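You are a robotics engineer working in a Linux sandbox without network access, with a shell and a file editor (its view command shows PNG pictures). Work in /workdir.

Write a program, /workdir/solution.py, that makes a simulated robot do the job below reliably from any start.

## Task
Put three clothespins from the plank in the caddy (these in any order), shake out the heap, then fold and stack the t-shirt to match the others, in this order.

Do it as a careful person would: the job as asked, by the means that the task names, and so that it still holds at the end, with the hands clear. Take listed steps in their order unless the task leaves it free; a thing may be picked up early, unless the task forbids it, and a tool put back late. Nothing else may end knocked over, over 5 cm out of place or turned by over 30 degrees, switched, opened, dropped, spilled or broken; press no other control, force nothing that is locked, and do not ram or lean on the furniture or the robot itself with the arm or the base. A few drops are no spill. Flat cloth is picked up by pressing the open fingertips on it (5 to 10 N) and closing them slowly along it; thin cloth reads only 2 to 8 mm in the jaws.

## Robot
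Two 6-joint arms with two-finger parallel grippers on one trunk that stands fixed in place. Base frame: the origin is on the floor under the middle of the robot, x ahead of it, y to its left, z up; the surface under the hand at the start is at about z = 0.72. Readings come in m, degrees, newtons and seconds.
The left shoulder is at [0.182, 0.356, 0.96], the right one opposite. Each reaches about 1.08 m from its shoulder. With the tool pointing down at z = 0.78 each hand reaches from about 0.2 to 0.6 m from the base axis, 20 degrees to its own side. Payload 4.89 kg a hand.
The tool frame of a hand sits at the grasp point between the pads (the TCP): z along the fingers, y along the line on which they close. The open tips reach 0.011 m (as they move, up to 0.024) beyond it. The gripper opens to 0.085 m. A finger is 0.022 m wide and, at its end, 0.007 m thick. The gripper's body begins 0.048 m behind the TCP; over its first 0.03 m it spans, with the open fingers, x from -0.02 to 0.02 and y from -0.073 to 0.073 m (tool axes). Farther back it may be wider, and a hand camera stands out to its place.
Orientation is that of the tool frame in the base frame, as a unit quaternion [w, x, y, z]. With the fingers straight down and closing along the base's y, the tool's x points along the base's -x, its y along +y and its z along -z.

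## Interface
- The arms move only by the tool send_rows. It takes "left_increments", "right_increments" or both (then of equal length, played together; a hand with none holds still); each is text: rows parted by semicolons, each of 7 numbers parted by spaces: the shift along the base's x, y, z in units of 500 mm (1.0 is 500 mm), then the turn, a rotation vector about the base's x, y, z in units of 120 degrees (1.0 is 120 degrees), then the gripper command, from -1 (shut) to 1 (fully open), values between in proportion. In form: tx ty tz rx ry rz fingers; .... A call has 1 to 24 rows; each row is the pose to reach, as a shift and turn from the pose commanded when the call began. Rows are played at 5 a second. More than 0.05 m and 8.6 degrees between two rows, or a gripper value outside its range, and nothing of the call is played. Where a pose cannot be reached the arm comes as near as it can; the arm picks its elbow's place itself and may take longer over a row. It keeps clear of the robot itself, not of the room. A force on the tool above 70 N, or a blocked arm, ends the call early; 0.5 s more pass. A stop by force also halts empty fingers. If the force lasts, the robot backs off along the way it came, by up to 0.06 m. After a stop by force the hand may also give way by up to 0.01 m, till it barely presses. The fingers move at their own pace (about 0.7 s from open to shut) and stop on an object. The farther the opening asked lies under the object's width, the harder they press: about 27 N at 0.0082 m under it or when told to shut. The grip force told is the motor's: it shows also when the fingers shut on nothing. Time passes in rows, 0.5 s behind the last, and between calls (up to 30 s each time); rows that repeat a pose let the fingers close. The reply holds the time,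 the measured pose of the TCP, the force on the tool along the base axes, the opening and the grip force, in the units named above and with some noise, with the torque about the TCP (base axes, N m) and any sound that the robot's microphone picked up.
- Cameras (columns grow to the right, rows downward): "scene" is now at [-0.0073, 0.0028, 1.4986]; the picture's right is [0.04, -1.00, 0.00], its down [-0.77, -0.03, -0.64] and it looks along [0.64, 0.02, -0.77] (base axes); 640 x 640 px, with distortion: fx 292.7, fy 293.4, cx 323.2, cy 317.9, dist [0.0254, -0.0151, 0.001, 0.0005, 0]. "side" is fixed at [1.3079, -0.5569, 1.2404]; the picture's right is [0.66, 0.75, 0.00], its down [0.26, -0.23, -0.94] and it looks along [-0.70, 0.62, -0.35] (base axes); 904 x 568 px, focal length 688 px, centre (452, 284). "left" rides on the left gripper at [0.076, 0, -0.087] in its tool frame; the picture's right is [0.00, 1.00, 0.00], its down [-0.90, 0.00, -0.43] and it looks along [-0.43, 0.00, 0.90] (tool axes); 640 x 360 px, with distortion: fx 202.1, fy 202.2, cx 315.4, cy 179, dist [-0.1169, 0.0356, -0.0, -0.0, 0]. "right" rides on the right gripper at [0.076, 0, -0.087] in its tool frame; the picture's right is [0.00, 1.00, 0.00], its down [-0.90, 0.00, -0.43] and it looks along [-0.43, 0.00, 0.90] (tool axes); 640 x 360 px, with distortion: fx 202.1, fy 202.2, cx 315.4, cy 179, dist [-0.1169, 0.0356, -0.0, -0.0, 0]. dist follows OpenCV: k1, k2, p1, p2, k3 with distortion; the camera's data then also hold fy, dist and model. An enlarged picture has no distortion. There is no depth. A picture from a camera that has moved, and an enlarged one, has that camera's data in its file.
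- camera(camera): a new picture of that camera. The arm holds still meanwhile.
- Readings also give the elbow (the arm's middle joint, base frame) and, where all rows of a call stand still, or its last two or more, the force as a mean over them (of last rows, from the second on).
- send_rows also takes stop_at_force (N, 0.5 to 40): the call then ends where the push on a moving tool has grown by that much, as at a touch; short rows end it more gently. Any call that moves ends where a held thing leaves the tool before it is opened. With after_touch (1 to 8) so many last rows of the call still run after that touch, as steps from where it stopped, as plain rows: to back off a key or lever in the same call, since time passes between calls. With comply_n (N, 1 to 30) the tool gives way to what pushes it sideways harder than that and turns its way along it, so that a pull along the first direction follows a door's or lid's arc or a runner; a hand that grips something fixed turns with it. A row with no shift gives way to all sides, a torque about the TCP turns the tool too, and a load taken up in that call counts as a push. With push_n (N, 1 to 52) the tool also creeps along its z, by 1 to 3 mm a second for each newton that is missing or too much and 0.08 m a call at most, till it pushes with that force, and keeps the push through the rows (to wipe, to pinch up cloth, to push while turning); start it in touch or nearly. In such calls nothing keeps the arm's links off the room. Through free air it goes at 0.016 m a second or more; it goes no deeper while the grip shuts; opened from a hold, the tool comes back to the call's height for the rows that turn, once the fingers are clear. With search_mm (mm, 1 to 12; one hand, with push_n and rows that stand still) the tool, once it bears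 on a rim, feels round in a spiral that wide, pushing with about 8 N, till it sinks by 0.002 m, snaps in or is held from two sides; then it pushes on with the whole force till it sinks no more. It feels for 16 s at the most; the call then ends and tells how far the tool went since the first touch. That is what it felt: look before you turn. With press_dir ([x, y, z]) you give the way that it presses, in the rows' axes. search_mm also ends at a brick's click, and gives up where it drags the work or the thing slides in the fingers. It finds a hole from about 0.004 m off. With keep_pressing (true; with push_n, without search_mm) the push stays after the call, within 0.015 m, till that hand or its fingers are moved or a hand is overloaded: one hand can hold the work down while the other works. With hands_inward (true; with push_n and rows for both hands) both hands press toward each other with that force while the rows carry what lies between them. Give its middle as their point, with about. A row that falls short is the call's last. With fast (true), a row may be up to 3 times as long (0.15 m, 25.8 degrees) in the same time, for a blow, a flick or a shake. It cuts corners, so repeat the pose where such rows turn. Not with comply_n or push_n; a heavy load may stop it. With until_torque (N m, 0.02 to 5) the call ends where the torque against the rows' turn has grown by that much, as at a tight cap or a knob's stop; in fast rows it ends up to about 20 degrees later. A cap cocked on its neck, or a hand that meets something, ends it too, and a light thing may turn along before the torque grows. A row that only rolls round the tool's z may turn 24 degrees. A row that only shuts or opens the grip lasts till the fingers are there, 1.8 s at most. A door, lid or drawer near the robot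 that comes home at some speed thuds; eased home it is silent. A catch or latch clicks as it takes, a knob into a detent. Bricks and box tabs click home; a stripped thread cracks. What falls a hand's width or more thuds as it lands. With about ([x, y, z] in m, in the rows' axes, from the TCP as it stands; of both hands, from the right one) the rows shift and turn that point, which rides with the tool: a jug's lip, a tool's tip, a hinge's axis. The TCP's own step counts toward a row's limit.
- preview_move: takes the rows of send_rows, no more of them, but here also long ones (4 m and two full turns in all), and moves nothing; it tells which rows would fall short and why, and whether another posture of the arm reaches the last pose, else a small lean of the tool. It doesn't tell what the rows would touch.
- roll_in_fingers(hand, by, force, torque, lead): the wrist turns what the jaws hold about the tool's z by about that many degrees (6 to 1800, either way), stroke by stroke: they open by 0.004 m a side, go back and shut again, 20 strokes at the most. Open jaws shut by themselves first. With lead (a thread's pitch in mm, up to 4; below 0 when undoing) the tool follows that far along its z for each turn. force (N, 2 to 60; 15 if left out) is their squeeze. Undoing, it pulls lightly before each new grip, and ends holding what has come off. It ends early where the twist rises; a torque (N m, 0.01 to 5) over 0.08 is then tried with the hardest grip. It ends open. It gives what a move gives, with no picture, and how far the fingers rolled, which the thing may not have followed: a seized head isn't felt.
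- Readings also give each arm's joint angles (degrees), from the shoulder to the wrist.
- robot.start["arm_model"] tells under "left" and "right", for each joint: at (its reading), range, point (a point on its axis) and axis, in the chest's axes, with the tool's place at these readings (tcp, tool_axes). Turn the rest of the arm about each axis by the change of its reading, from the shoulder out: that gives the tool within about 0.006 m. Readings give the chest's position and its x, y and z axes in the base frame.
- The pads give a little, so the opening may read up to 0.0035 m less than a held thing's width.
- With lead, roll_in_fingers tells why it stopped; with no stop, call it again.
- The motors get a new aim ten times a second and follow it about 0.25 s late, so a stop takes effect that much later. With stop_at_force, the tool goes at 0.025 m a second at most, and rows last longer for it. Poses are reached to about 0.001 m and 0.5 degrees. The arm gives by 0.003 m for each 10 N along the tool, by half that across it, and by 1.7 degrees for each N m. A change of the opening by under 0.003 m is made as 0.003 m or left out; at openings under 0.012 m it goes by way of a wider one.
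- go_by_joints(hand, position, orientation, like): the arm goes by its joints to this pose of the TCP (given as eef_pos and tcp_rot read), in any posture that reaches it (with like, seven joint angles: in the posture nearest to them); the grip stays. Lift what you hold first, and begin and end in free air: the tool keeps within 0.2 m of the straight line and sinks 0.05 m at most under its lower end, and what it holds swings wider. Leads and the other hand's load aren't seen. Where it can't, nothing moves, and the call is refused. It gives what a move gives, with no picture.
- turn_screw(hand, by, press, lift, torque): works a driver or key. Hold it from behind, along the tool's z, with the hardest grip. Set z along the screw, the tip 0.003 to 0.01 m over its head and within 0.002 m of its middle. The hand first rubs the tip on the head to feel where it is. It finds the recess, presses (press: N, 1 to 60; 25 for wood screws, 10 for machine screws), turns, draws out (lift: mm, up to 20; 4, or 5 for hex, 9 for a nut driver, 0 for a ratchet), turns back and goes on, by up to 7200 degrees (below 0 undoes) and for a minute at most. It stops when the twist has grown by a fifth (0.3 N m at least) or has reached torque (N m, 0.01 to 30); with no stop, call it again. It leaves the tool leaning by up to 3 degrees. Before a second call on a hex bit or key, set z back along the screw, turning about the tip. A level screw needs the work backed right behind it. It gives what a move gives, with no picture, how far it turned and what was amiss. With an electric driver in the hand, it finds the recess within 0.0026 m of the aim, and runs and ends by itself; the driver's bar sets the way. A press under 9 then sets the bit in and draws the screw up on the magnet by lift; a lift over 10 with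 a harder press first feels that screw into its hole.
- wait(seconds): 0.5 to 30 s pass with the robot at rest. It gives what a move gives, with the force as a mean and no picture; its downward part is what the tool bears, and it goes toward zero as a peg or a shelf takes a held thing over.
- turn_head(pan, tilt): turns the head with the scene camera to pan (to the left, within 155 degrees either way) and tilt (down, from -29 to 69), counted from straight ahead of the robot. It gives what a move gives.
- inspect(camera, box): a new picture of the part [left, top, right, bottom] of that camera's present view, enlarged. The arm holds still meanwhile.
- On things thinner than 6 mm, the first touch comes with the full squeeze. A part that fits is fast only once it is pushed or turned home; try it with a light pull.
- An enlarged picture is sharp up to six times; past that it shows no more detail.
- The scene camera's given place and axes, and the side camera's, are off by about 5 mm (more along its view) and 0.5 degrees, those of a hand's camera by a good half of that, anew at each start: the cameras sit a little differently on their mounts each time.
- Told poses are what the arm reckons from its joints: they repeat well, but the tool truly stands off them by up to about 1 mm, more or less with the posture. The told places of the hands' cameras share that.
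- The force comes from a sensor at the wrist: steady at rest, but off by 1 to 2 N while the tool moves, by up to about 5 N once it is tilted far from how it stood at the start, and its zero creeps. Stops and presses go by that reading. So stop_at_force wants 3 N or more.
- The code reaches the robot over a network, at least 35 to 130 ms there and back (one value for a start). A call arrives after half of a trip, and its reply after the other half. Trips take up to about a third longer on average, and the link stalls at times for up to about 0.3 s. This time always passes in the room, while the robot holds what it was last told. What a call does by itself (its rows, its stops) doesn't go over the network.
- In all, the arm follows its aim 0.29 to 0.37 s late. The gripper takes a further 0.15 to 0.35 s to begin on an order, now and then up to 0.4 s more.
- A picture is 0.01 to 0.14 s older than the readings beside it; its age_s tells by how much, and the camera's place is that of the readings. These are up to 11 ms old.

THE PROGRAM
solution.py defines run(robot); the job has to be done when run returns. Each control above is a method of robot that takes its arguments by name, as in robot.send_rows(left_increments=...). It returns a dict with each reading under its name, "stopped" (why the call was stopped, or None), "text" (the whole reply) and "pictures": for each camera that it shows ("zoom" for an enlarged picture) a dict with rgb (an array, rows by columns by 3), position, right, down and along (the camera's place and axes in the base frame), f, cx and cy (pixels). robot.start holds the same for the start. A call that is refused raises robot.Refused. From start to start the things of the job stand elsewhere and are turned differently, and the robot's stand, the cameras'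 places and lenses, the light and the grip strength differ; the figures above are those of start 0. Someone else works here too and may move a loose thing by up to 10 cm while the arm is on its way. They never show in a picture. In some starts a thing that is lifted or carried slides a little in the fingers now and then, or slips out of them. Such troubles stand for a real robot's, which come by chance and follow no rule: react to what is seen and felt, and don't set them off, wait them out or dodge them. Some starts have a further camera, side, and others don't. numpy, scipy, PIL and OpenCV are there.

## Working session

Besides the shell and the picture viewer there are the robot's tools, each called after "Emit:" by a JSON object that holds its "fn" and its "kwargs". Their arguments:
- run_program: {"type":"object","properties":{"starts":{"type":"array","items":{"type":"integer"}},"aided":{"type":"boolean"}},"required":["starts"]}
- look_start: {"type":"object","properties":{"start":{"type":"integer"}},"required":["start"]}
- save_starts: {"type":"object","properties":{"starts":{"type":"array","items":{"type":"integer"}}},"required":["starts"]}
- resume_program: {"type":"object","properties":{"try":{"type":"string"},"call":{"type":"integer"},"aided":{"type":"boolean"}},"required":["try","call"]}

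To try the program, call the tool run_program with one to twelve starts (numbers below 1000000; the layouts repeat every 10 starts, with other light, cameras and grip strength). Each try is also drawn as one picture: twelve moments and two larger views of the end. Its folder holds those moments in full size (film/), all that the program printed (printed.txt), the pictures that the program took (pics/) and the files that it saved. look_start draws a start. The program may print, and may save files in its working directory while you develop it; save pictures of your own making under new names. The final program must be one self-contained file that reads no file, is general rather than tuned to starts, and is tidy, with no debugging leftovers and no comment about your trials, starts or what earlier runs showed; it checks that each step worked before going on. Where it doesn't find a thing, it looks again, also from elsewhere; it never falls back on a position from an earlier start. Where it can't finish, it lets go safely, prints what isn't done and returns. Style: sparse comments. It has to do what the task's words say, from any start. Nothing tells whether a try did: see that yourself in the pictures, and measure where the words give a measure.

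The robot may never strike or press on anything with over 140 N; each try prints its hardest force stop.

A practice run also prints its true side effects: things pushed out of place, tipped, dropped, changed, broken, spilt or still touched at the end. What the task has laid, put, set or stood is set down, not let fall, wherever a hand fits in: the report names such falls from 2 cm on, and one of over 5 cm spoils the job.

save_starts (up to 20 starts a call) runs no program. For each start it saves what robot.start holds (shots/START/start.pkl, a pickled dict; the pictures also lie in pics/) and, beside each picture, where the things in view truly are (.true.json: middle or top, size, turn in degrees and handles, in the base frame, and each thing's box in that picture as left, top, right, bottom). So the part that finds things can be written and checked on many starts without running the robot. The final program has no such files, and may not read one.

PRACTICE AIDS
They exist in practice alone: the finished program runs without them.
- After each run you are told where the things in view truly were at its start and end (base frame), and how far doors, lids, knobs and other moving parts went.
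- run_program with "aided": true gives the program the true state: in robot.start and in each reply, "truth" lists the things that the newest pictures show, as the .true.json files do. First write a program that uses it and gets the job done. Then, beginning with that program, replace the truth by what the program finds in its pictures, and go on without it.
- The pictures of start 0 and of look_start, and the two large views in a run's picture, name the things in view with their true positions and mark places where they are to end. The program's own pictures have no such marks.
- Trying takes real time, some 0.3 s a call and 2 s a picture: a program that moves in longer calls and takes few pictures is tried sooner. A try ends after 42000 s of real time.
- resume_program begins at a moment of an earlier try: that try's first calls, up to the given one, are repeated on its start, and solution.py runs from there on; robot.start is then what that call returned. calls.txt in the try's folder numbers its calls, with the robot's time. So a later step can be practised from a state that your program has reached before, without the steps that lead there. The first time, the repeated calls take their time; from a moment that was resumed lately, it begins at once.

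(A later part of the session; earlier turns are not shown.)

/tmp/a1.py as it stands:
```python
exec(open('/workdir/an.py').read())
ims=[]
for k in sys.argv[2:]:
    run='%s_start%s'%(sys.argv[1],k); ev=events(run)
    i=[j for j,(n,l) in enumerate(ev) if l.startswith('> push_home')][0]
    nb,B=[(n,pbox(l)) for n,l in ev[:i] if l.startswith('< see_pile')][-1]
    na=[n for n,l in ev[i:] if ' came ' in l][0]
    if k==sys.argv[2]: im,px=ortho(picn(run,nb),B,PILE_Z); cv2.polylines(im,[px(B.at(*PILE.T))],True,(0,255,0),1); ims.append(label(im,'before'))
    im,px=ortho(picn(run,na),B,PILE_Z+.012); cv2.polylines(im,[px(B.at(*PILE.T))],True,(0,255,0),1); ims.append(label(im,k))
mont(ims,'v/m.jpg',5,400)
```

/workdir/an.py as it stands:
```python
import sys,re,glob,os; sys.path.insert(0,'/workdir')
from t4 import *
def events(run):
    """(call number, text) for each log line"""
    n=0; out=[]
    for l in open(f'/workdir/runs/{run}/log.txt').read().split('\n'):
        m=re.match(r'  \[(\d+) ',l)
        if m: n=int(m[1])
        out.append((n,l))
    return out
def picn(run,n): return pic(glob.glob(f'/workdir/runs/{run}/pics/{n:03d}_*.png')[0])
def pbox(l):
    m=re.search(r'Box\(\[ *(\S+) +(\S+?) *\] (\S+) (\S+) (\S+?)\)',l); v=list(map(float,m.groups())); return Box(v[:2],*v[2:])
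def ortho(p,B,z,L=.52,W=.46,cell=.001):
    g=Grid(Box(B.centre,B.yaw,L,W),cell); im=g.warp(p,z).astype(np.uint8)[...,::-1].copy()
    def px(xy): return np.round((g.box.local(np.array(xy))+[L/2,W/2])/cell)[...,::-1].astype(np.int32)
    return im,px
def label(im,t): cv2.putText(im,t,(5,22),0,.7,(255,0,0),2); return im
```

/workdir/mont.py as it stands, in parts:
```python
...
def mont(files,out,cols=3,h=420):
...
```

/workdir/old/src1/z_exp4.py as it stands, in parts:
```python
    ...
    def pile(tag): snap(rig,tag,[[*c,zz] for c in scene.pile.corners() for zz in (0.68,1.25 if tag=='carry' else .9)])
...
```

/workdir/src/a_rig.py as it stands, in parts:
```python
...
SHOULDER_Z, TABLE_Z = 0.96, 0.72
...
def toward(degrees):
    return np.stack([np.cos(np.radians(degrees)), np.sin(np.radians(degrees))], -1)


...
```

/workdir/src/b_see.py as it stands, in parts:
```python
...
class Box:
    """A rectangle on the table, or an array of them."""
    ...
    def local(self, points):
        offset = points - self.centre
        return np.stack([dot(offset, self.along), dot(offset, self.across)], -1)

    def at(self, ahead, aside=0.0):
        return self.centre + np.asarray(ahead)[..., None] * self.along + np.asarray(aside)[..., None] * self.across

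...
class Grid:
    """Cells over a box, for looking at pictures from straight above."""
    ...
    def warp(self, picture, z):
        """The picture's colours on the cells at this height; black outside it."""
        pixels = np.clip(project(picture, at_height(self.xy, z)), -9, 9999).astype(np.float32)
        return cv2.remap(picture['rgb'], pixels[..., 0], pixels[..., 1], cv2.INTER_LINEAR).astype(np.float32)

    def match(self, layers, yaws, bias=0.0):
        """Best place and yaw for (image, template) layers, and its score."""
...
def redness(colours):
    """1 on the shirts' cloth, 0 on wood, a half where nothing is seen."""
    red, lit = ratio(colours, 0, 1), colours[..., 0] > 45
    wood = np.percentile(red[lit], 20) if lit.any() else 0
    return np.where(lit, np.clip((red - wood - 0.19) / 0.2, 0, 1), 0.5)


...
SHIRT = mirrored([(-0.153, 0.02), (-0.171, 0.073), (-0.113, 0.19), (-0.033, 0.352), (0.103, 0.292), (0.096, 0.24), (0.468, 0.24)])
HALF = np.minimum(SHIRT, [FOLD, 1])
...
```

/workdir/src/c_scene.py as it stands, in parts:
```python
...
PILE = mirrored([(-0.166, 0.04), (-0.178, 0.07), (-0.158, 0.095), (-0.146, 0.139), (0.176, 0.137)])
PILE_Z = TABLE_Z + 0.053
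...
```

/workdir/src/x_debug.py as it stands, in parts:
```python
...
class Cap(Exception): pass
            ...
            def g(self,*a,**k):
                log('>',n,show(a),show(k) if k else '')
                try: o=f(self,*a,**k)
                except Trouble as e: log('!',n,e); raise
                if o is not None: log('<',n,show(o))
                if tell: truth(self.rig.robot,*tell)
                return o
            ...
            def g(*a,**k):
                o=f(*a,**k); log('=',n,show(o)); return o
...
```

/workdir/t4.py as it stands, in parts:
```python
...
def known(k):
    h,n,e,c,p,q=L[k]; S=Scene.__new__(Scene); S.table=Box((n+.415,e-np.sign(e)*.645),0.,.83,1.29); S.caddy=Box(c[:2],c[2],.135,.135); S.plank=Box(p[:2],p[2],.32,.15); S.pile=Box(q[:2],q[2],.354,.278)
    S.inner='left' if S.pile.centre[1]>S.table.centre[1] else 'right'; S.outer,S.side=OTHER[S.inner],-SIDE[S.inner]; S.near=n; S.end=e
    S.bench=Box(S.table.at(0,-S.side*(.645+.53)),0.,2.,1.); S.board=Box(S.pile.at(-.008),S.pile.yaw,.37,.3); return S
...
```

View /workdir/v/m.jpg

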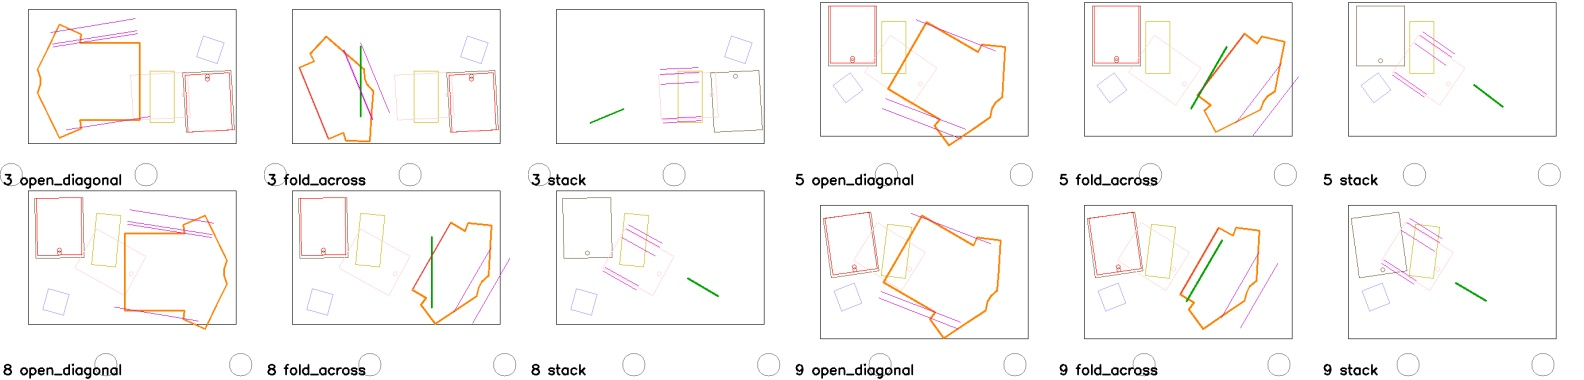

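```bash
cd /workdir && for k in 3 4 6; do ls runs/016_start$k/pics/*.png | xargs -n1 basename | tr '\n' ' '; echo; echo; done; ls runs/016_start3/film; sed -n '/^> stack/,$p' runs/016_start3/log.txt | cut -c1-210 | head -90
```

```text
000_left.png 000_right.png 000_scene.png 000_side.png 002_left.png 003_right.png 004_scene.png 008_right.png 011_zoom.png 013_zoom.png 015_zoom.png 018_right.png 030_right.png 032_zoom.png 039_right.png 045_right.png 047_zoom.png 049_zoom.png 056_right.png 062_right.png 063_zoom.png 065_zoom.png 072_right.png 078_right.png 079_zoom.png 081_left.png 082_right.png 086_left.png 093_right.png 098_zoom.png 099_zoom.png 104_left.png 112_zoom.png 113_zoom.png 116_zoom.png 117_zoom.png 119_zoom.png 120_zoom.png 125_left.png 126_right.png 132_zoom.png 133_zoom.png 135_zoom.png 136_zoom.png 141_left.png 142_right.png 145_right.png 152_right.png 158_right.png 160_right.png 166_right.png 172_right.png 174_left.png 175_right.png 180_zoom.png 181_zoom.png 183_zoom.png 184_zoom.png 186_zoom.png 187_zoom.png 189_zoom.png 190_zoom.png 193_zoom.png 194_zoom.png 198_zoom.png 199_zoom.png 201_right.png 203_right.png 205_right.png 211_right.png 217_right.png 222_right.png 228_right.png 233_right.png 239_right.png 240_zoom.png 241_zoom.png 243_right.png 254_right.png 256_right.png 257_zoom.png 

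000_left.png 000_right.png 000_scene.png 000_side.png 002_left.png 003_right.png 004_scene.png 007_left.png 010_zoom.png 012_zoom.png 014_zoom.png 017_left.png 028_left.png 030_zoom.png 036_left.png 043_left.png 044_zoom.png 046_zoom.png 053_left.png 060_left.png 061_zoom.png 063_zoom.png 070_left.png 076_left.png 077_zoom.png 079_left.png 080_right.png 084_right.png 091_left.png 098_zoom.png 099_zoom.png 104_right.png 110_zoom.png 111_zoom.png 115_zoom.png 116_zoom.png 118_zoom.png 119_zoom.png 124_left.png 125_right.png 132_zoom.png 133_zoom.png 135_zoom.png 136_zoom.png 141_left.png 142_right.png 145_left.png 151_left.png 157_left.png 159_left.png 160_right.png 165_zoom.png 166_zoom.png 168_zoom.png 169_zoom.png 171_zoom.png 172_zoom.png 174_zoom.png 175_zoom.png 178_zoom.png 179_zoom.png 183_zoom.png 184_zoom.png 186_left.png 192_left.png 198_left.png 200_left.png 202_left.png 204_left.png 206_left.png 208_left.png 210_left.png 213_left.png 225_left.png 227_left.png 228_zoom.png 

000_left.png 000_right.png 000_scene.png 000_side.png 002_left.png 003_right.png 004_scene.png 007_right.png 010_zoom.png 012_zoom.png 014_zoom.png 017_right.png 028_right.png 030_zoom.png 037_right.png 043_right.png 044_zoom.png 046_zoom.png 053_right.png 060_right.png 061_zoom.png 063_zoom.png 065_zoom.png 067_zoom.png 070_zoom.png 072_zoom.png 074_zoom.png 077_zoom.png 079_zoom.png 081_zoom.png 083_zoom.png 086_zoom.png 088_zoom.png 090_zoom.png 093_zoom.png 099_right.png 105_right.png 106_zoom.png 109_left.png 110_right.png 113_left.png 120_right.png 127_zoom.png 128_zoom.png 133_left.png 138_zoom.png 139_zoom.png 142_zoom.png 143_zoom.png 145_zoom.png 146_zoom.png 151_left.png 152_right.png 160_zoom.png 161_zoom.png 163_zoom.png 164_zoom.png 169_left.png 170_right.png 175_zoom.png 176_zoom.png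 178_zoom.png 179_zoom.png 184_left.png 185_right.png 188_right.png 194_right.png 196_right.png 202_right.png 208_right.png 214_right.png 219_right.png 222_left.png 223_right.png 228_zoom.png 229_zoom.png 231_zoom.png 232_zoom.png 235_zoom.png 236_zoom.png 238_zoom.png 239_zoom.png 241_zoom.png 242_zoom.png 246_zoom.png 247_zoom.png 249_right.png 255_right.png 260_right.png 266_right.png 270_right.png 275_right.png 279_right.png 283_right.png 287_right.png 292_right.png 296_right.png 300_right.png 305_right.png 309_right.png 313_right.png 317_right.png 322_right.png 324_right.png 334_right.png 336_right.png 337_zoom.png 

00_0s.png
01_21s.png
02_41s.png
03_67s.png
04_95s.png
05_117s.png
06_150s.png
07_178s.png
08_234s.png
09_298s.png
10_351s.png
11_437s.png
> stack (Box([ 0.598 -0.006] 119.4 0.000 0.000)) 
> pinch_line ([  0.693   0.117 119.423   0.222   0.72    0.      0.085], 0.065) 
  [145 send w617 t286.5+11.7] rows 17 l [0.637 0.218 0.749] F[-0.3  0.4  9.8] g0.0076/20 r [0.747 0.02  0.748] F[1.2 1.6 8.5] g0.0072/10
  [146 send w408 t298.2+5.6] rows 24 l [ 0.651 -0.334  1.399] F[-0.1 -2.4  1.7] g0.0068/18 r [ 0.697 -0.582  1.416] F[ 0.9  5.5 -1.7] g0.0068/10
stops [ 0.687 -0.468 99.542  0.237  1.393  0.     0.085] [ 0.687 -0.468 99.542  0.237  1.328  0.     0.04 ] [ 0.451 -0.508 99.542  0.237  1.104  0.     0.04 ] [ 0.362 -0.523 99.542  0.237  1.074  0.     0.04 ] 
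  [147 send w64 t303.8+0.9] rows 1 l [ 0.651 -0.334  1.398] F[ 0.  -2.1  1.5] g0.0068/17 r [ 0.697 -0.582  1.415] F[ 0.   4.8 -1.1] g0.0068/9
  [148 insp w9 t304.7+0.0] side
  [149 insp w11 t304.7+0.0] scene
snap 7 stack0
  [150 send w189 t304.7+3.4] rows 12 l [ 0.428 -0.384  1.127] F[-0.6 -1.3  0.7] g0.0065/17 r [ 0.47  -0.625  1.128] F[ 0.   1.9 -0.1] g0.0068/9
  [151 insp w8 t308.1+0.0] side
  [152 insp w9 t308.1+0.0] scene
snap 8 stack2
  [153 send w80 t308.1+1.6] rows 3 l [ 0.341 -0.401  1.098] F[-0.3 -1.5  0.2] g0.0065/17 r [ 0.38  -0.64   1.098] F[ 1.2  2.9 -0.2] g0.0068/10
  [154 insp w9 t309.7+0.0] side
  [155 insp w11 t309.7+0.0] scene
snap 9 stack3
  [156 send w52 t309.7+1.3] rows 1 l [ 0.371 -0.395  1.092] F[-0.8 -1.1  1. ] g0.0065/16 r [ 0.411 -0.634  1.092] F[ 0.1  2.6 -1.1] g0.0068/9
  [157 insp w7 t311.0+0.0] side
  [158 insp w10 t311.0+0.0] scene
snap 10 stack4
  [159 send w161 t311.0+3.0] rows 10 l [ 0.645 -0.344  0.813] F[-1.2 -1.1  1.6] g0.0065/17 r [ 0.691 -0.587  0.813] F[-1.   2.3  2.4] g0.0068/9
  [160 insp w11 t314.0+0.0] side
  [161 insp w12 t314.0+0.0] scene
snap 11 stack5
  [162 send w62 t314.0+1.2] rows 1 l [ 0.646 -0.344  0.812] F[-0.8 -1.   2. ] g0.0065/17 r [ 0.69  -0.588  0.813] F[-1.3  2.7  2.6] g0.0068/9
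  [163 send w118 t315.2+2.4] rows 4 l [ 0.652 -0.321  0.915] F[-0.3  0.9  0.6] g0.0304/0 r [ 0.709 -0.585  0.919] F[-0.4  0.8  1.6] g0.0301/0
lay True {left: [10.  0.], right: [0. 0.]} [ 0.538 -0.521]
< stack True
< advance True
  [164 send w7 t317.6+2.6] rows 9 l [0.45  0.55  1.274] F[-1.1  0.1  0.1] g0.0851/0
  [165 insp w2 t320.2+0.0] side
  [166 insp w2 t320.2+0.0] scene
snap 12 pile
> push_home (0.770) 
> see_pile () {z: 0.770}
  [167 send w8 t320.2+2.4] rows 7 r [ 0.546 -0.544  1.185] F[ 0.5 -0.4 -0.2] g0.0851/0
  [168 came w1 t322.6+0.0] right
  [169 send w4 t322.6+1.3] rows 1 r [ 0.536 -0.54   1.304] F[0.9 0.6 0.3] g0.0851/0
  [170 came w2 t323.9+0.0] right
  [171 send w3 t323.9+1.4] rows 1 r [ 0.548 -0.543  1.184] F[ 0.8 -0.1 -0.2] g0.0851/0
  [172 came w1 t325.3+0.0] right
< see_pile Box([ 0.543 -0.541] -262.0 0.354 0.278)
> best_stroke (Box([ 0.503 -0.809] -177.0 0.354 0.278), arr(60, 2), arr(60,), 1.250, 0.140) 
< best_stroke ([ 0.469 -0.371], -101.958, 0.125, Box([ 0.563 -0.634] -245.2 0.354 0.278))
  [173 send w11 t325.3+3.2] rows 8 r [ 0.479 -0.319  0.826] F[-0.3  0.1  1.6] g0.0000/16
  [174 send w11 t328.5+3.8] rows 8 r [ 0.48  -0.319  0.75 ] F[0.5 0.6 1.8] g0.0000/16
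  [175 send w188 t332.3+4.6] rows 19 r [ 0.452 -0.451  0.886] F[0.1 0.7 1.1] g0.0000/17
> see_pile () {z: 0.770}
  [176 send w9 t336.9+2.8] rows 6 r [ 0.568 -0.637  1.184] F[-0.4  0.7 -0.3] g0.0851/0
  [177 came w2 t339.7+0.0] right
< see_pile Box([ 0.578 -0.616] -244.4 0.354 0.278)
> best_stroke (Box([ 0.503 -0.809] -177.0 0.354 0.278), arr(60, 2), arr(60,), 1.250, 0.140) 
< best_stroke ([ 0.643 -0.429], -154.403, 0.133, Box([ 0.531 -0.684] -222.8 0.354 0.278))
  [178 send w9 t339.7+2.9] rows 6 r [ 0.691 -0.407  0.825] F[-0.1  0.6  3.1] g0.0000/17
  [179 send w11 t342.6+3.2] rows 7 r [ 0.691 -0.406  0.763] F[-0.6  0.8  2.2] g0.0000/16
  [180 send w183 t345.8+4.8] rows 20 r [ 0.562 -0.468  0.885] F[0.2 0.6 2.8] g0.0000/16
> see_pile () {z: 0.770}
  [181 send w6 t350.6+1.5] rows 4 r [ 0.535 -0.688  1.184] F[-0.1  0.5 -0.3] g0.0851/0
  [182 came w2 t352.1+0.0] right
< see_pile Box([ 0.545 -0.665] -222.0 0.354 0.278)
> best_stroke (Box([ 0.503 -0.809] -177.0 0.354 0.278), arr(60, 2), arr(60,), 1.250, 0.140) 
< best_stroke ([ 0.534 -0.468], -132.002, 0.119, Box([ 0.53  -0.739] -202.7 0.354 0.278))
  [183 send w8 t352.1+2.9] rows 7 r [ 0.57  -0.428  0.825] F[0.2 0.3 2.7] g0.0000/12
  [184 send w14 t355.0+3.3] rows 7 r [ 0.57  -0.429  0.763] F[-0.5  0.9  2.8] g0.0000/12
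  [185 send w180 t358.3+4.7] rows 19 r [ 0.483 -0.525  0.885] F[0.3 0.5 1.9] g0.0000/12
> see_pile () {z: 0.770}
  [186 send w6 t363.0+1.9] rows 5 r [ 0.534 -0.743  1.185] F[0.8 0.6 0.4] g0.0848/0
  [187 came w2 t364.9+0.0] right
< see_pile Box([ 0.537 -0.715] -202.7 0.354 0.278)
> best_stroke (Box([ 0.503 -0.809] -177.0 0.354 0.278), arr(60, 2), arr(60,), 1.250, 0.140) 
< best_stroke ([ 0.526 -0.56 ], -132.651, 0.126, Box([ 0.507 -0.794] -181.3 0.354 0.278))
  [188 send w10 t364.9+3.1] rows 7 r [ 0.562 -0.521  0.825] F[0.5 0.6 2.7] g0.0000/16
  [189 send w13 t368.0+3.2] rows 7 r [ 0.562 -0.521  0.763] F[0.  0.6 3.1] g0.0000/16
  [190 send w219 t371.2+4.8] rows 20 r [ 0.47  -0.621  0.886] F[0.1 1.1 2.9] g0.0000/16
> see_pile () {z: 0.770}
  [191 send w6 t376.0+1.7] rows 5 r [ 0.511 -0.798  1.185] F[0.  1.  0.4] g0.0848/0
  [192 came w2 t377.7+0.0] right
< see_pile Box([ 0.52  -0.776] -180.6 0.354 0.278)
> best_stroke (Box([ 0.503 -0.809] -177.0 0.354 0.278), arr(60, 2), arr(60,), 1.250, 0.140) 
< best_stroke ([ 0.521 -0.637], -110.597, 0.033, Box([ 0.514 -0.807] -178.2 0.354 0.278))
  [193 send w10 t377.7+3.2] rows 7 r [ 0.539 -0.586  0.825] F[0.5 0.6 1.8] g0.0000/15
  [194 send w11 t380.9+3.2] rows 7 r [ 0.54  -0.587  0.764] F[0.3 1.  2.7] g0.0000/15
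  [195 send w71 t384.1+3.2] rows 12 r [ 0.524 -0.626  0.885] F[-0.2  0.5  1.2] g0.0000/14
> see_pile () {z: 0.770}
  [196 send w5 t387.3+1.9] rows 5 r [ 0.517 -0.811  1.185] F[0.1 0.4 0.2] g0.0848/0
  [197 came w2 t389.2+0.0] right
< see_pile Box([ 0.521 -0.786] -179.0 0.354 0.278)
> best_stroke (Box([ 0.503 -0.809] -177.0 0.354 0.278), arr(60, 2), arr(60,), 1.250, 0.140) 
< best_stroke ([ 0.679 -0.674], -158.950, 0.023, Box([ 0.501 -0.798] -177.7 0.354 0.278))
```

```bash
cd /workdir && python - <<'E'
p='an.py'; s=open(p).read()
s=s.replace("def picn(run,n): return pic(glob.glob(f'/workdir/runs/{run}/pics/{n:03d}_*.png')[0])","""def picn(run,n):
    calls=[m for m,l in events(run) if re.match(r'  \\[\\d+ (came|insp)',l)]; files=[f for f in sorted(glob.glob(f'/workdir/runs/{run}/pics/*.png')) if '/000_' not in f]
    return pic(files[calls.index(n)])""")
open(p,'w').write(s)
E
python /tmp/a1.py 016 3 4 5 6 7 9 13 16
```

```text
(no output)
```

View /workdir/v/m.jpg

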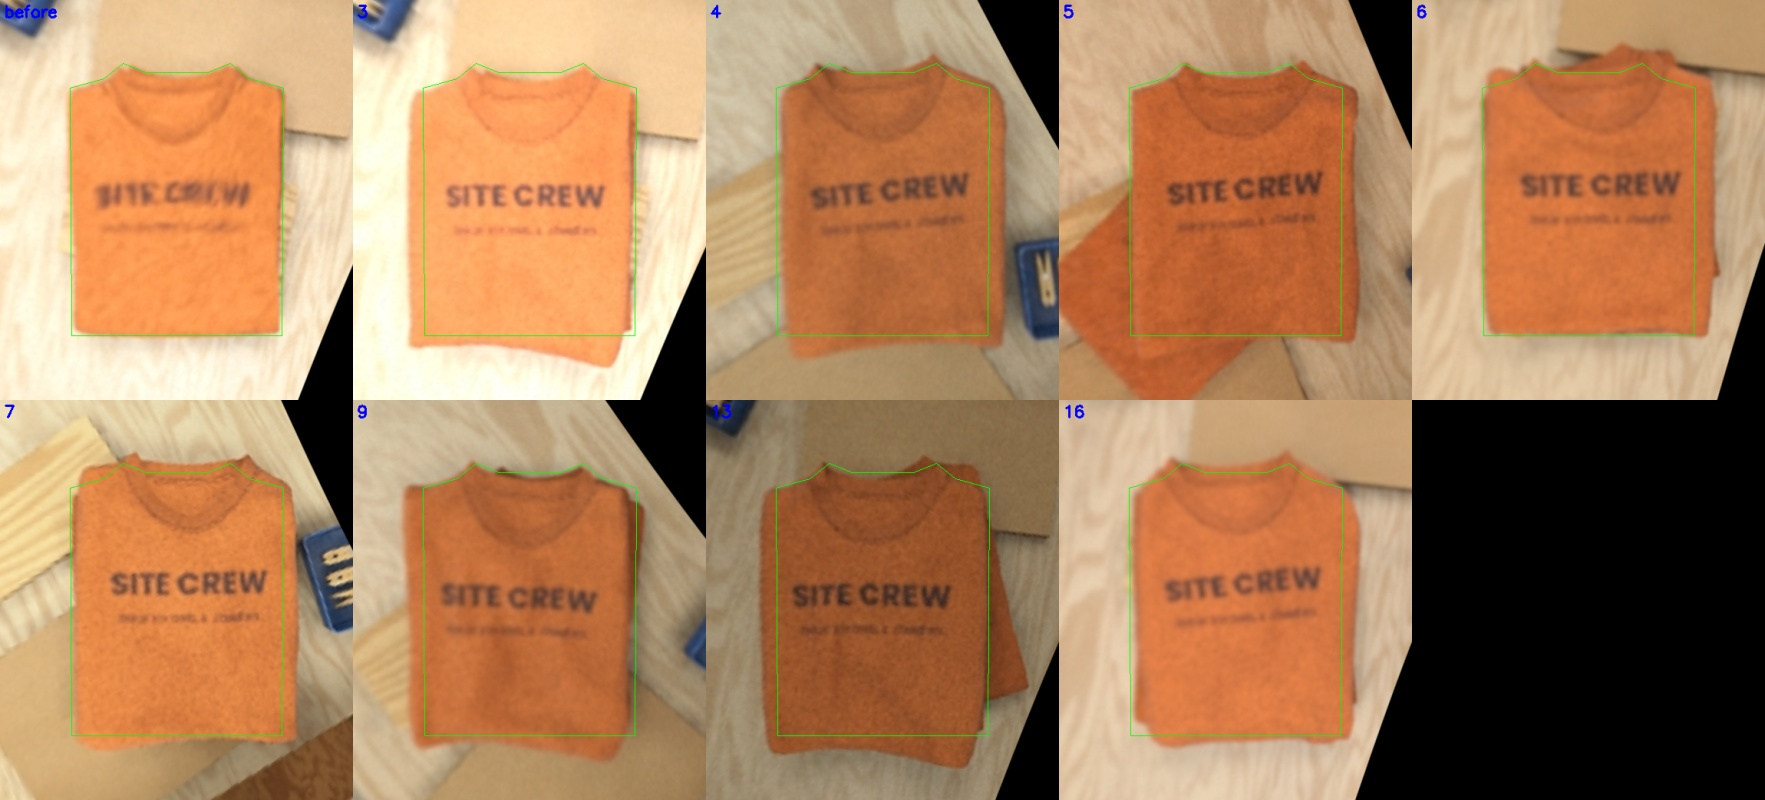

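```bash
cd /workdir && cat > /tmp/a2.py <<'E'
exec(open('/workdir/an.py').read())
rows=[]; what=sys.argv[2]; N=int(sys.argv[3])
for k in sys.argv[4:]:
    run='%s_start%s'%(sys.argv[1],k); ev=events(run); S=known(int(k)%10)
    i=[j for j,(n,l) in enumerate(ev) if l.startswith('> '+what)][0]; ims=[]; last=None
    C=Box(S.pile.centre+[-.11*(1 if S.side<0 else -.3),S.side*.16],0.,.72,.8); g=Grid(C,.003)
    def px(xy): return np.round((np.array([C.length/2,C.width/2])-C.local(np.array(xy)))/.003)[...,::-1].astype(np.int32)
    for n,l in ev[i+1:]:
        if l.startswith(('> overview','> move_caddy','> put_down')): break
        if ' came ' in l: last=n
        if l.startswith(('< see_pile','! see_pile')):
            im=g.warp(picn(run,last),PILE_Z-.012).astype(np.uint8)[::-1,::-1,::-1].copy()
            if l[0]=='<': cv2.polylines(im,[px(pbox(l).at(*PILE.T))],True,(0,255,0),1)
            ims.append(label(im,k))
        if l.startswith('< best_stroke'):
            v=list(map(float,re.findall(r'-?\d+\.\d*',l)[:4])); cv2.arrowedLine(ims[-1],tuple(map(int,px(v[:2]))),tuple(map(int,px(v[:2]+v[3]*toward(v[2])))),(255,0,0),2)
    rows+=(ims+[ims[0]*0]*N)[:N]
mont(rows,'v/m.jpg',N,220)
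E
python /tmp/a2.py 016 draw_out 7 0 1 5 13 3 6 16
```

```text
(no output)
```

View /workdir/v/m.jpg

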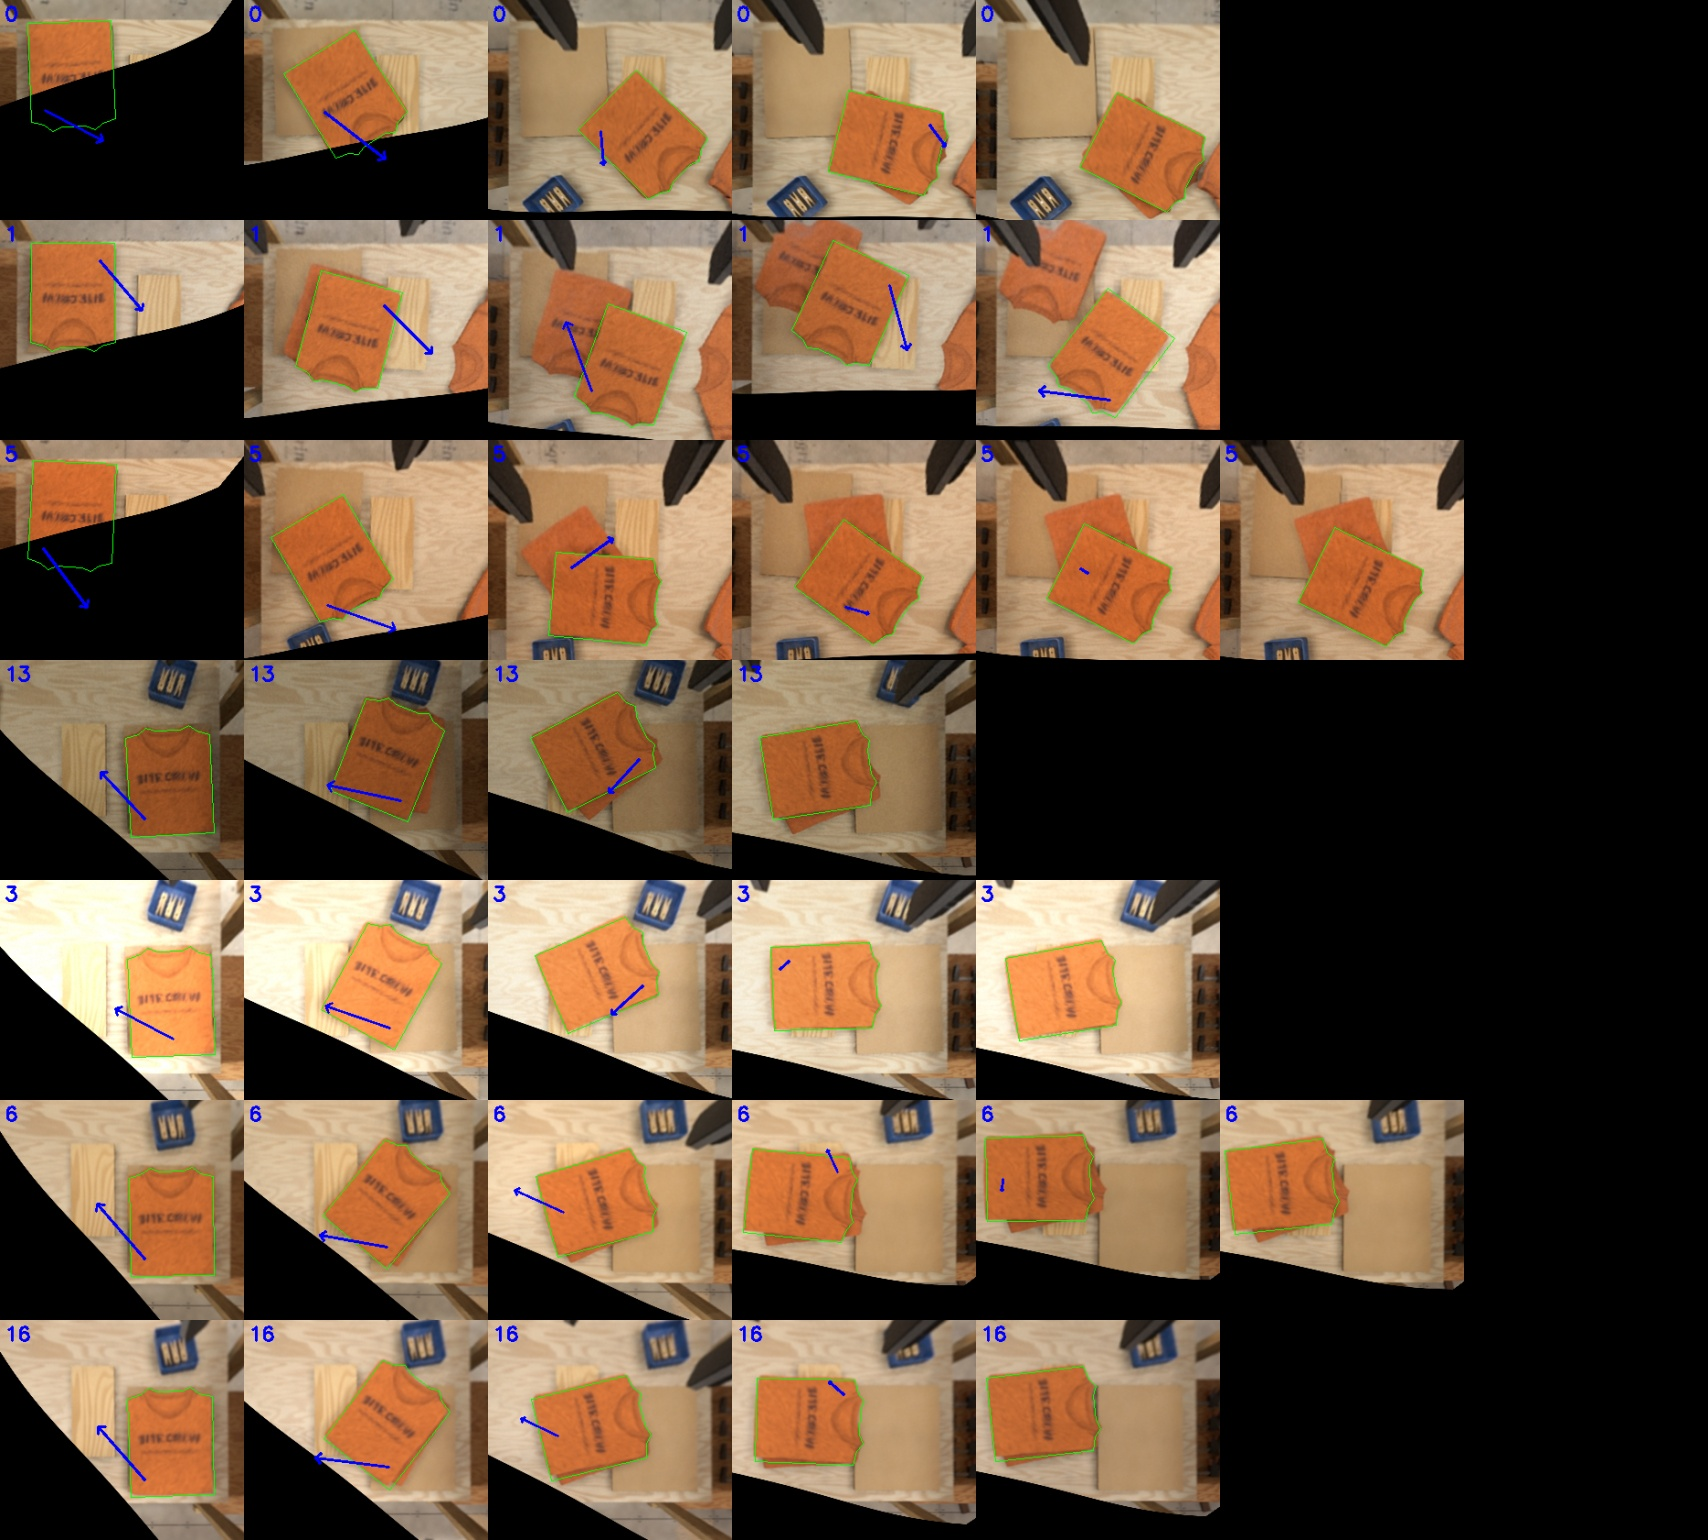

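```bash
cd /workdir && python /tmp/a2.py 016 push_home 7 4 7 9 6 16 3; for k in 4 9 16; do echo == $k; sed -n '/^> push_home/,/^> move_caddy/p' runs/016_start$k/log.txt | grep -E '^(< |!|.*rows (1[0-9]|2[0-9]) |.*STOP)' | cut -c1-150 | head -24; done
```

```text
== 4
< see_pile Box([0.707 0.363] 56.6 0.354 0.278)
< best_stroke ([0.578 0.257], 56.614, 0.108, Box([0.78  0.436] 49.1 0.354 0.278))
  [159 send w99 t295.7+4.4] rows 18 l [0.613 0.311 0.885] F[-0.7 -0.2 -1.1] g0.0000/25
< see_pile Box([0.796 0.441] 46.1 0.354 0.278)
< best_stroke ([0.649 0.36 ], 66.075, 0.131, Box([0.868 0.509] 27.1 0.354 0.278))
  [164 send w252 t309.0+4.8] rows 20 l [0.686 0.44  0.885] F[-0.5 -0.4 -1. ] g0.0000/33
! see_pile the pile is not in sight
! push_home the pile is not in sight
== 9
< see_pile Box([0.671 0.37 ] 40.6 0.354 0.278)
< best_stroke ([0.549 0.266], 60.560, 0.116, Box([0.744 0.45 ] 31.1 0.354 0.278))
  [157 send w36 t278.7+2.2] rows 8 l [0.523 0.219 0.793] F[-0.6 -1.2 -0.6] g0.0000/21 STOP stopped in row 5 (left hand): the force on the tool changed
< see_pile Box([0.67  0.369] 40.6 0.354 0.278)
< best_stroke ([0.549 0.265], 60.560, 0.117, Box([0.743 0.449] 31.1 0.354 0.278))
  [161 send w35 t287.5+2.3] rows 8 l [0.521 0.219 0.793] F[-1.4 -1.9  0. ] g0.0000/21 STOP stopped in row 5 (left hand): the force on the tool changed
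< see_pile Box([0.67  0.369] 40.6 0.354 0.278)
< best_stroke ([0.548 0.265], 60.560, 0.117, Box([0.743 0.449] 31.1 0.354 0.278))
  [165 send w39 t296.1+2.3] rows 8 l [0.521 0.219 0.792] F[-0.4 -1.9  0.4] g0.0000/20 STOP stopped in row 5 (left hand): the force on the tool changed
< see_pile Box([0.669 0.37 ] 41.3 0.354 0.278)
< best_stroke ([0.549 0.265], 61.310, 0.117, Box([0.741 0.452] 31.8 0.354 0.278))
  [169 send w37 t305.2+2.3] rows 8 l [0.523 0.218 0.793] F[-1.3 -1.8 -0.1] g0.0000/22 STOP stopped in row 5 (left hand): the force on the tool changed
< see_pile Box([0.669 0.37 ] 41.3 0.354 0.278)
< best_stroke ([0.548 0.264], 61.310, 0.117, Box([0.741 0.451] 31.8 0.354 0.278))
  [173 send w39 t312.3+2.3] rows 8 l [0.523 0.216 0.792] F[-0.9 -2.   0.5] g0.0000/23 STOP stopped in row 5 (left hand): the force on the tool changed
< see_pile Box([0.67  0.371] 42.1 0.354 0.278)
< best_stroke ([0.551 0.264], 62.060, 0.117, Box([0.741 0.453] 32.5 0.354 0.278))
  [177 send w41 t321.2+2.4] rows 8 l [0.525 0.217 0.793] F[ 0.  -1.7  0.6] g0.0000/21 STOP stopped in row 5 (left hand): the force on the tool changed
< see_pile Box([0.67  0.371] 42.1 0.354 0.278)
< best_stroke ([0.551 0.263], 62.060, 0.117, Box([0.741 0.453] 32.5 0.354 0.278))
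  [181 send w44 t328.4+2.3] rows 8 l [0.526 0.215 0.793] F[-0.6 -1.8  0.5] g0.0000/22 STOP stopped in row 5 (left hand): the force on the tool changed
< see_pile Box([0.669 0.37 ] 42.1 0.354 0.278)
< best_stroke ([0.55  0.263], 62.060, 0.118, Box([0.74  0.453] 32.5 0.354 0.278))
  [185 send w37 t335.8+2.3] rows 8 l [0.525 0.215 0.792] F[-1.1 -1.5 -0.2] g0.0000/14 STOP stopped in row 5 (left hand): the force on the tool changed
== 16
< see_pile Box([ 0.544 -0.536] -263.4 0.354 0.278)
< best_stroke ([ 0.474 -0.365], -103.423, 0.138, Box([ 0.564 -0.638] -244.6 0.354 0.278))
  [179 send w229 t329.6+5.7] rows 21 r [ 0.453 -0.456  0.885] F[-0.3  1.1 -0.8] g0.0000/23
< see_pile Box([ 0.587 -0.617] -237.1 0.354 0.278)
< best_stroke ([ 0.628 -0.423], -127.122, 0.107, Box([ 0.558 -0.706] -226.7 0.354 0.278))
  [184 send w234 t344.0+4.3] rows 18 r [ 0.591 -0.473  0.885] F[-0.8  0.2 -0.6] g0.0000/25
< see_pile Box([ 0.554 -0.704] -219.2 0.354 0.278)
< best_stroke ([ 0.587 -0.552], -149.217, 0.127, Box([ 0.502 -0.771] -198.0 0.354 0.278))
  [189 send w147 t357.7+4.7] rows 20 r [ 0.517 -0.595  0.885] F[-1.1 -0.1 -0.9] g0.0000/19
< see_pile Box([ 0.518 -0.791] -191.2 0.354 0.278)
< best_stroke ([ 0.545 -0.654], -121.242, 0.105, Box([ 0.484 -0.883] -182.8 0.354 0.278))
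  [194 send w146 t370.6+4.3] rows 18 r [ 0.515 -0.706  0.885] F[-0.8  0.  -0.6] g0.0000/24
< see_pile Box([ 0.487 -0.886] -178.3 0.354 0.278)
< best_stroke ([ 0.65  -0.992], -198.334, 0.019, Box([ 0.47  -0.877] -179.4 0.354 0.278))
  [199 send w150 t384.9+2.9] rows 11 r [ 0.671 -0.995  0.886] F[-0.5  0.  -0.9] g0.0000/25
< see_pile Box([ 0.465 -0.895] -181.6 0.354 0.278)
< best_stroke ([ 0.284 -1.   ], -21.611, 0.025, Box([ 0.481 -0.892] -177.6 0.354 0.278))
  [204 send w105 t395.6+2.9] rows 11 r [ 0.268 -0.993  0.885] F[ 0.1  0.4 -0.7] g0.0000/18
< see_pile Box([ 0.484 -0.887] -176.1 0.354 0.278)
< best_stroke ([ 0.594 -0.74 ], -66.082, 0.005, Box([ 0.483 -0.889] -177.0 0.354 0.278))
  [208 send w47 t403.5+2.5] rows 7 r [ 0.572 -0.691  0.787] F[0.2 0.7 0.2] g0.0000/23 STOP stopped in row 6 (right hand): the force on the tool change
< see_pile Box([ 0.483 -0.887] -175.3 0.354 0.278)
< best_stroke ([ 0.591 -0.739], -65.332, 0.010, Box([ 0.483 -0.893] -177.2 0.354 0.278))
  [212 send w37 t411.5+2.6] rows 7 r [ 0.57  -0.689  0.784] F[ 0.1  1.  -0.7] g0.0000/24 STOP stopped in row 6 (right hand): the force on the tool cha
```

View /workdir/v/m.jpg

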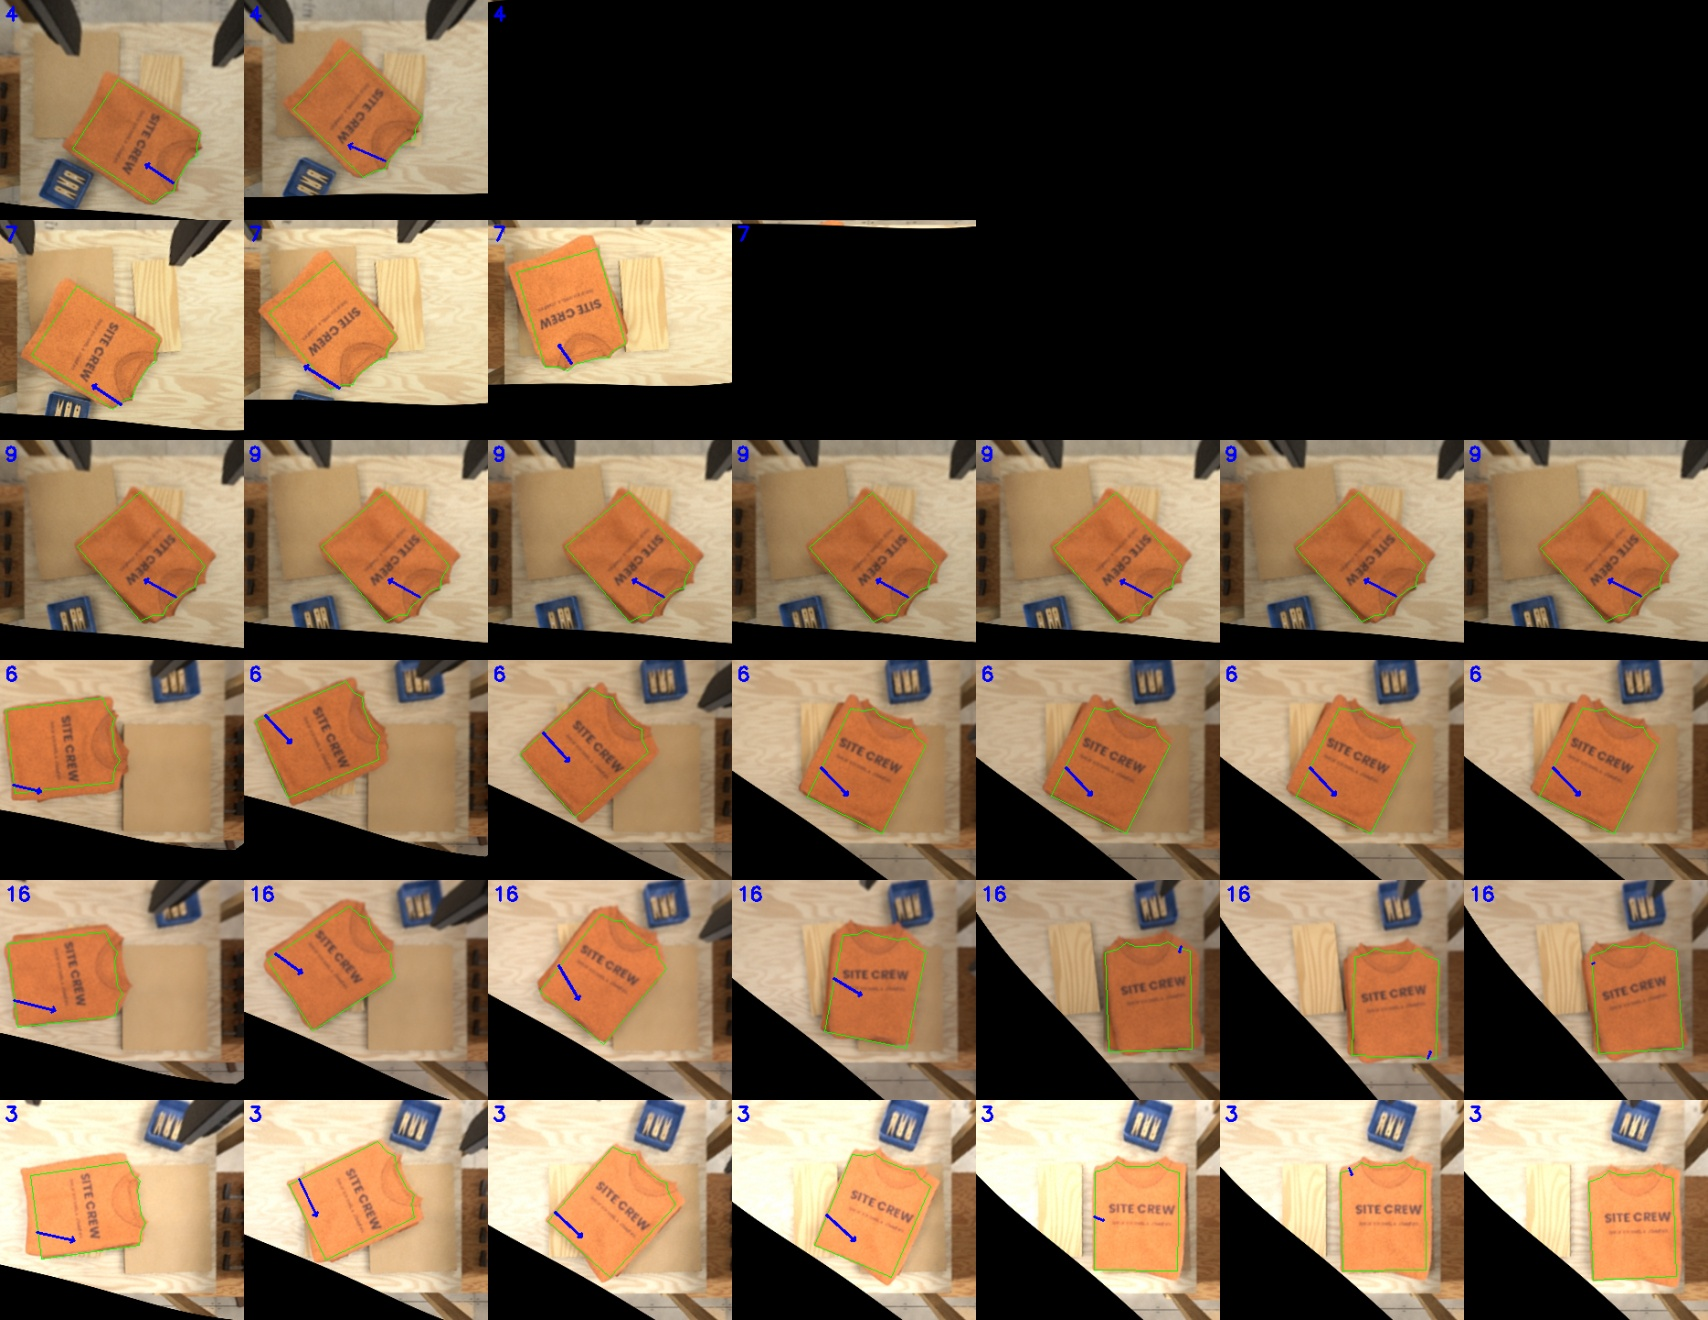

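```bash
cd /workdir && cat >> an.py <<'E'
def overviews(run):
    ev=events(run); out=[]; tag='start'
    for i,(n,l) in enumerate(ev):
        m=re.match(r'> (hang_up|spread|fold_across|draw_out|put_down|stack)',l)
        if m: tag=m[1]
        if l.startswith('< overview'):
            ns=[m for m,t in ev[:i] if ' came ' in t][-2:]; out.append((tag,[picn(run,m) for m in ns],ev[i+2][1]))
    return out
def table_of(run): return [pbox(l) for n,l in events(run) if l.startswith('= find_table')][-1]
E
cat > /tmp/a3.py <<'E'
exec(open('/workdir/an.py').read())
ims=[]; tags=sys.argv[2].split(',')
for k in sys.argv[3:]:
    run='%s_start%s'%(sys.argv[1],k); T=table_of(run)
    for tag,P,l in overviews(run):
        if tag not in tags or not l.startswith('< pose'): continue
        B=pbox(l); half=tag=='fold_across'; C=Box(B.at(.02 if half else .15),B.yaw); L=.5 if half else .76
        (a,px),(b,_)=(ortho(p,C,TABLE_Z+.006,L,.84,.002) for p in P); wa,wb=(x.sum(-1,keepdims=True)>0 for x in(a,b))
        im=np.where(redness(a[...,::-1].astype(np.float32))[...,None]>=redness(b[...,::-1].astype(np.float32))[...,None]-.3,a,b); im=np.where(wa,im,b).copy()
        cv2.polylines(im,[px(B.at(*(HALF if half else SHIRT).T))],True,(0,255,0),1); ims.append(label(im,k+' '+tag[:6]+' '+l.split()[-1][:4]))
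mont(ims,'v/m.jpg',4 if 'fold_across' in tags else 5,250 if 'fold_across' in tags else 300)
E
python /tmp/a3.py 016 fold_across 0 1 3 4 5 6 7 8 9 13 16; cp v/m.jpg v/m2.jpg;  python /tmp/a3.py 016 hang_up,spread 0 1 3 4 5 6 7 8 9 13 16; grep -h -E '^< half_frame|^> half_frame' runs/016_start{0,7,8}/log.txt | cut -c1-200
```

```text
> half_frame (Cloth([ 0.643 -0.079] area 0.189 chest Box([ 0.617 -0.109] 43.3 0.000 0.000)), Box([ 0.617 -0.109] 43.3 0.000 0.000)) 
> half_frame (Cloth([ 0.672 -0.062] area 0.175 chest Box([ 0.658 -0.083] 55.9 0.000 0.000)), Box([ 0.658 -0.083] 55.9 0.000 0.000)) 
< half_frame Box([ 0.66 -0.08] 56.5 0.000 0.000)
> half_frame (Cloth([ 0.652 -0.124] area 0.192 chest Box([ 0.634 -0.155] 56.1 0.000 0.000)), Box([ 0.634 -0.155] 56.1 0.000 0.000)) 
> half_frame (Cloth([ 0.652 -0.123] area 0.192 chest Box([ 0.637 -0.149] 52.9 0.000 0.000)), Box([ 0.637 -0.149] 52.9 0.000 0.000)) 
< half_frame Box([ 0.644 -0.14 ] 52.5 0.000 0.000)
> half_frame (Cloth([ 0.652 -0.123] area 0.191 chest Box([ 0.636 -0.148] 52.8 0.000 0.000)), Box([ 0.636 -0.148] 52.8 0.000 0.000)) 
< half_frame Box([ 0.642 -0.14 ] 52.6 0.000 0.000)
> half_frame (Cloth([ 0.686 -0.093] area 0.185 chest Box([ 0.657 -0.121] 53.8 0.000 0.000)), Box([ 0.657 -0.121] 53.8 0.000 0.000)) 
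> half_frame (Cloth([ 0.664 -0.077] area 0.168 chest Box([ 0.656 -0.115] 51.3 0.000 0.000)), Box([ 0.656 -0.115] 51.3 0.000 0.000)) 
> half_frame (Cloth([ 0.565 -0.017] area 0.165 chest Box([ 0.516 -0.003] 3.4 0.000 0.000)), Box([ 0.516 -0.003] 3.4 0.000 0.000)) 
```

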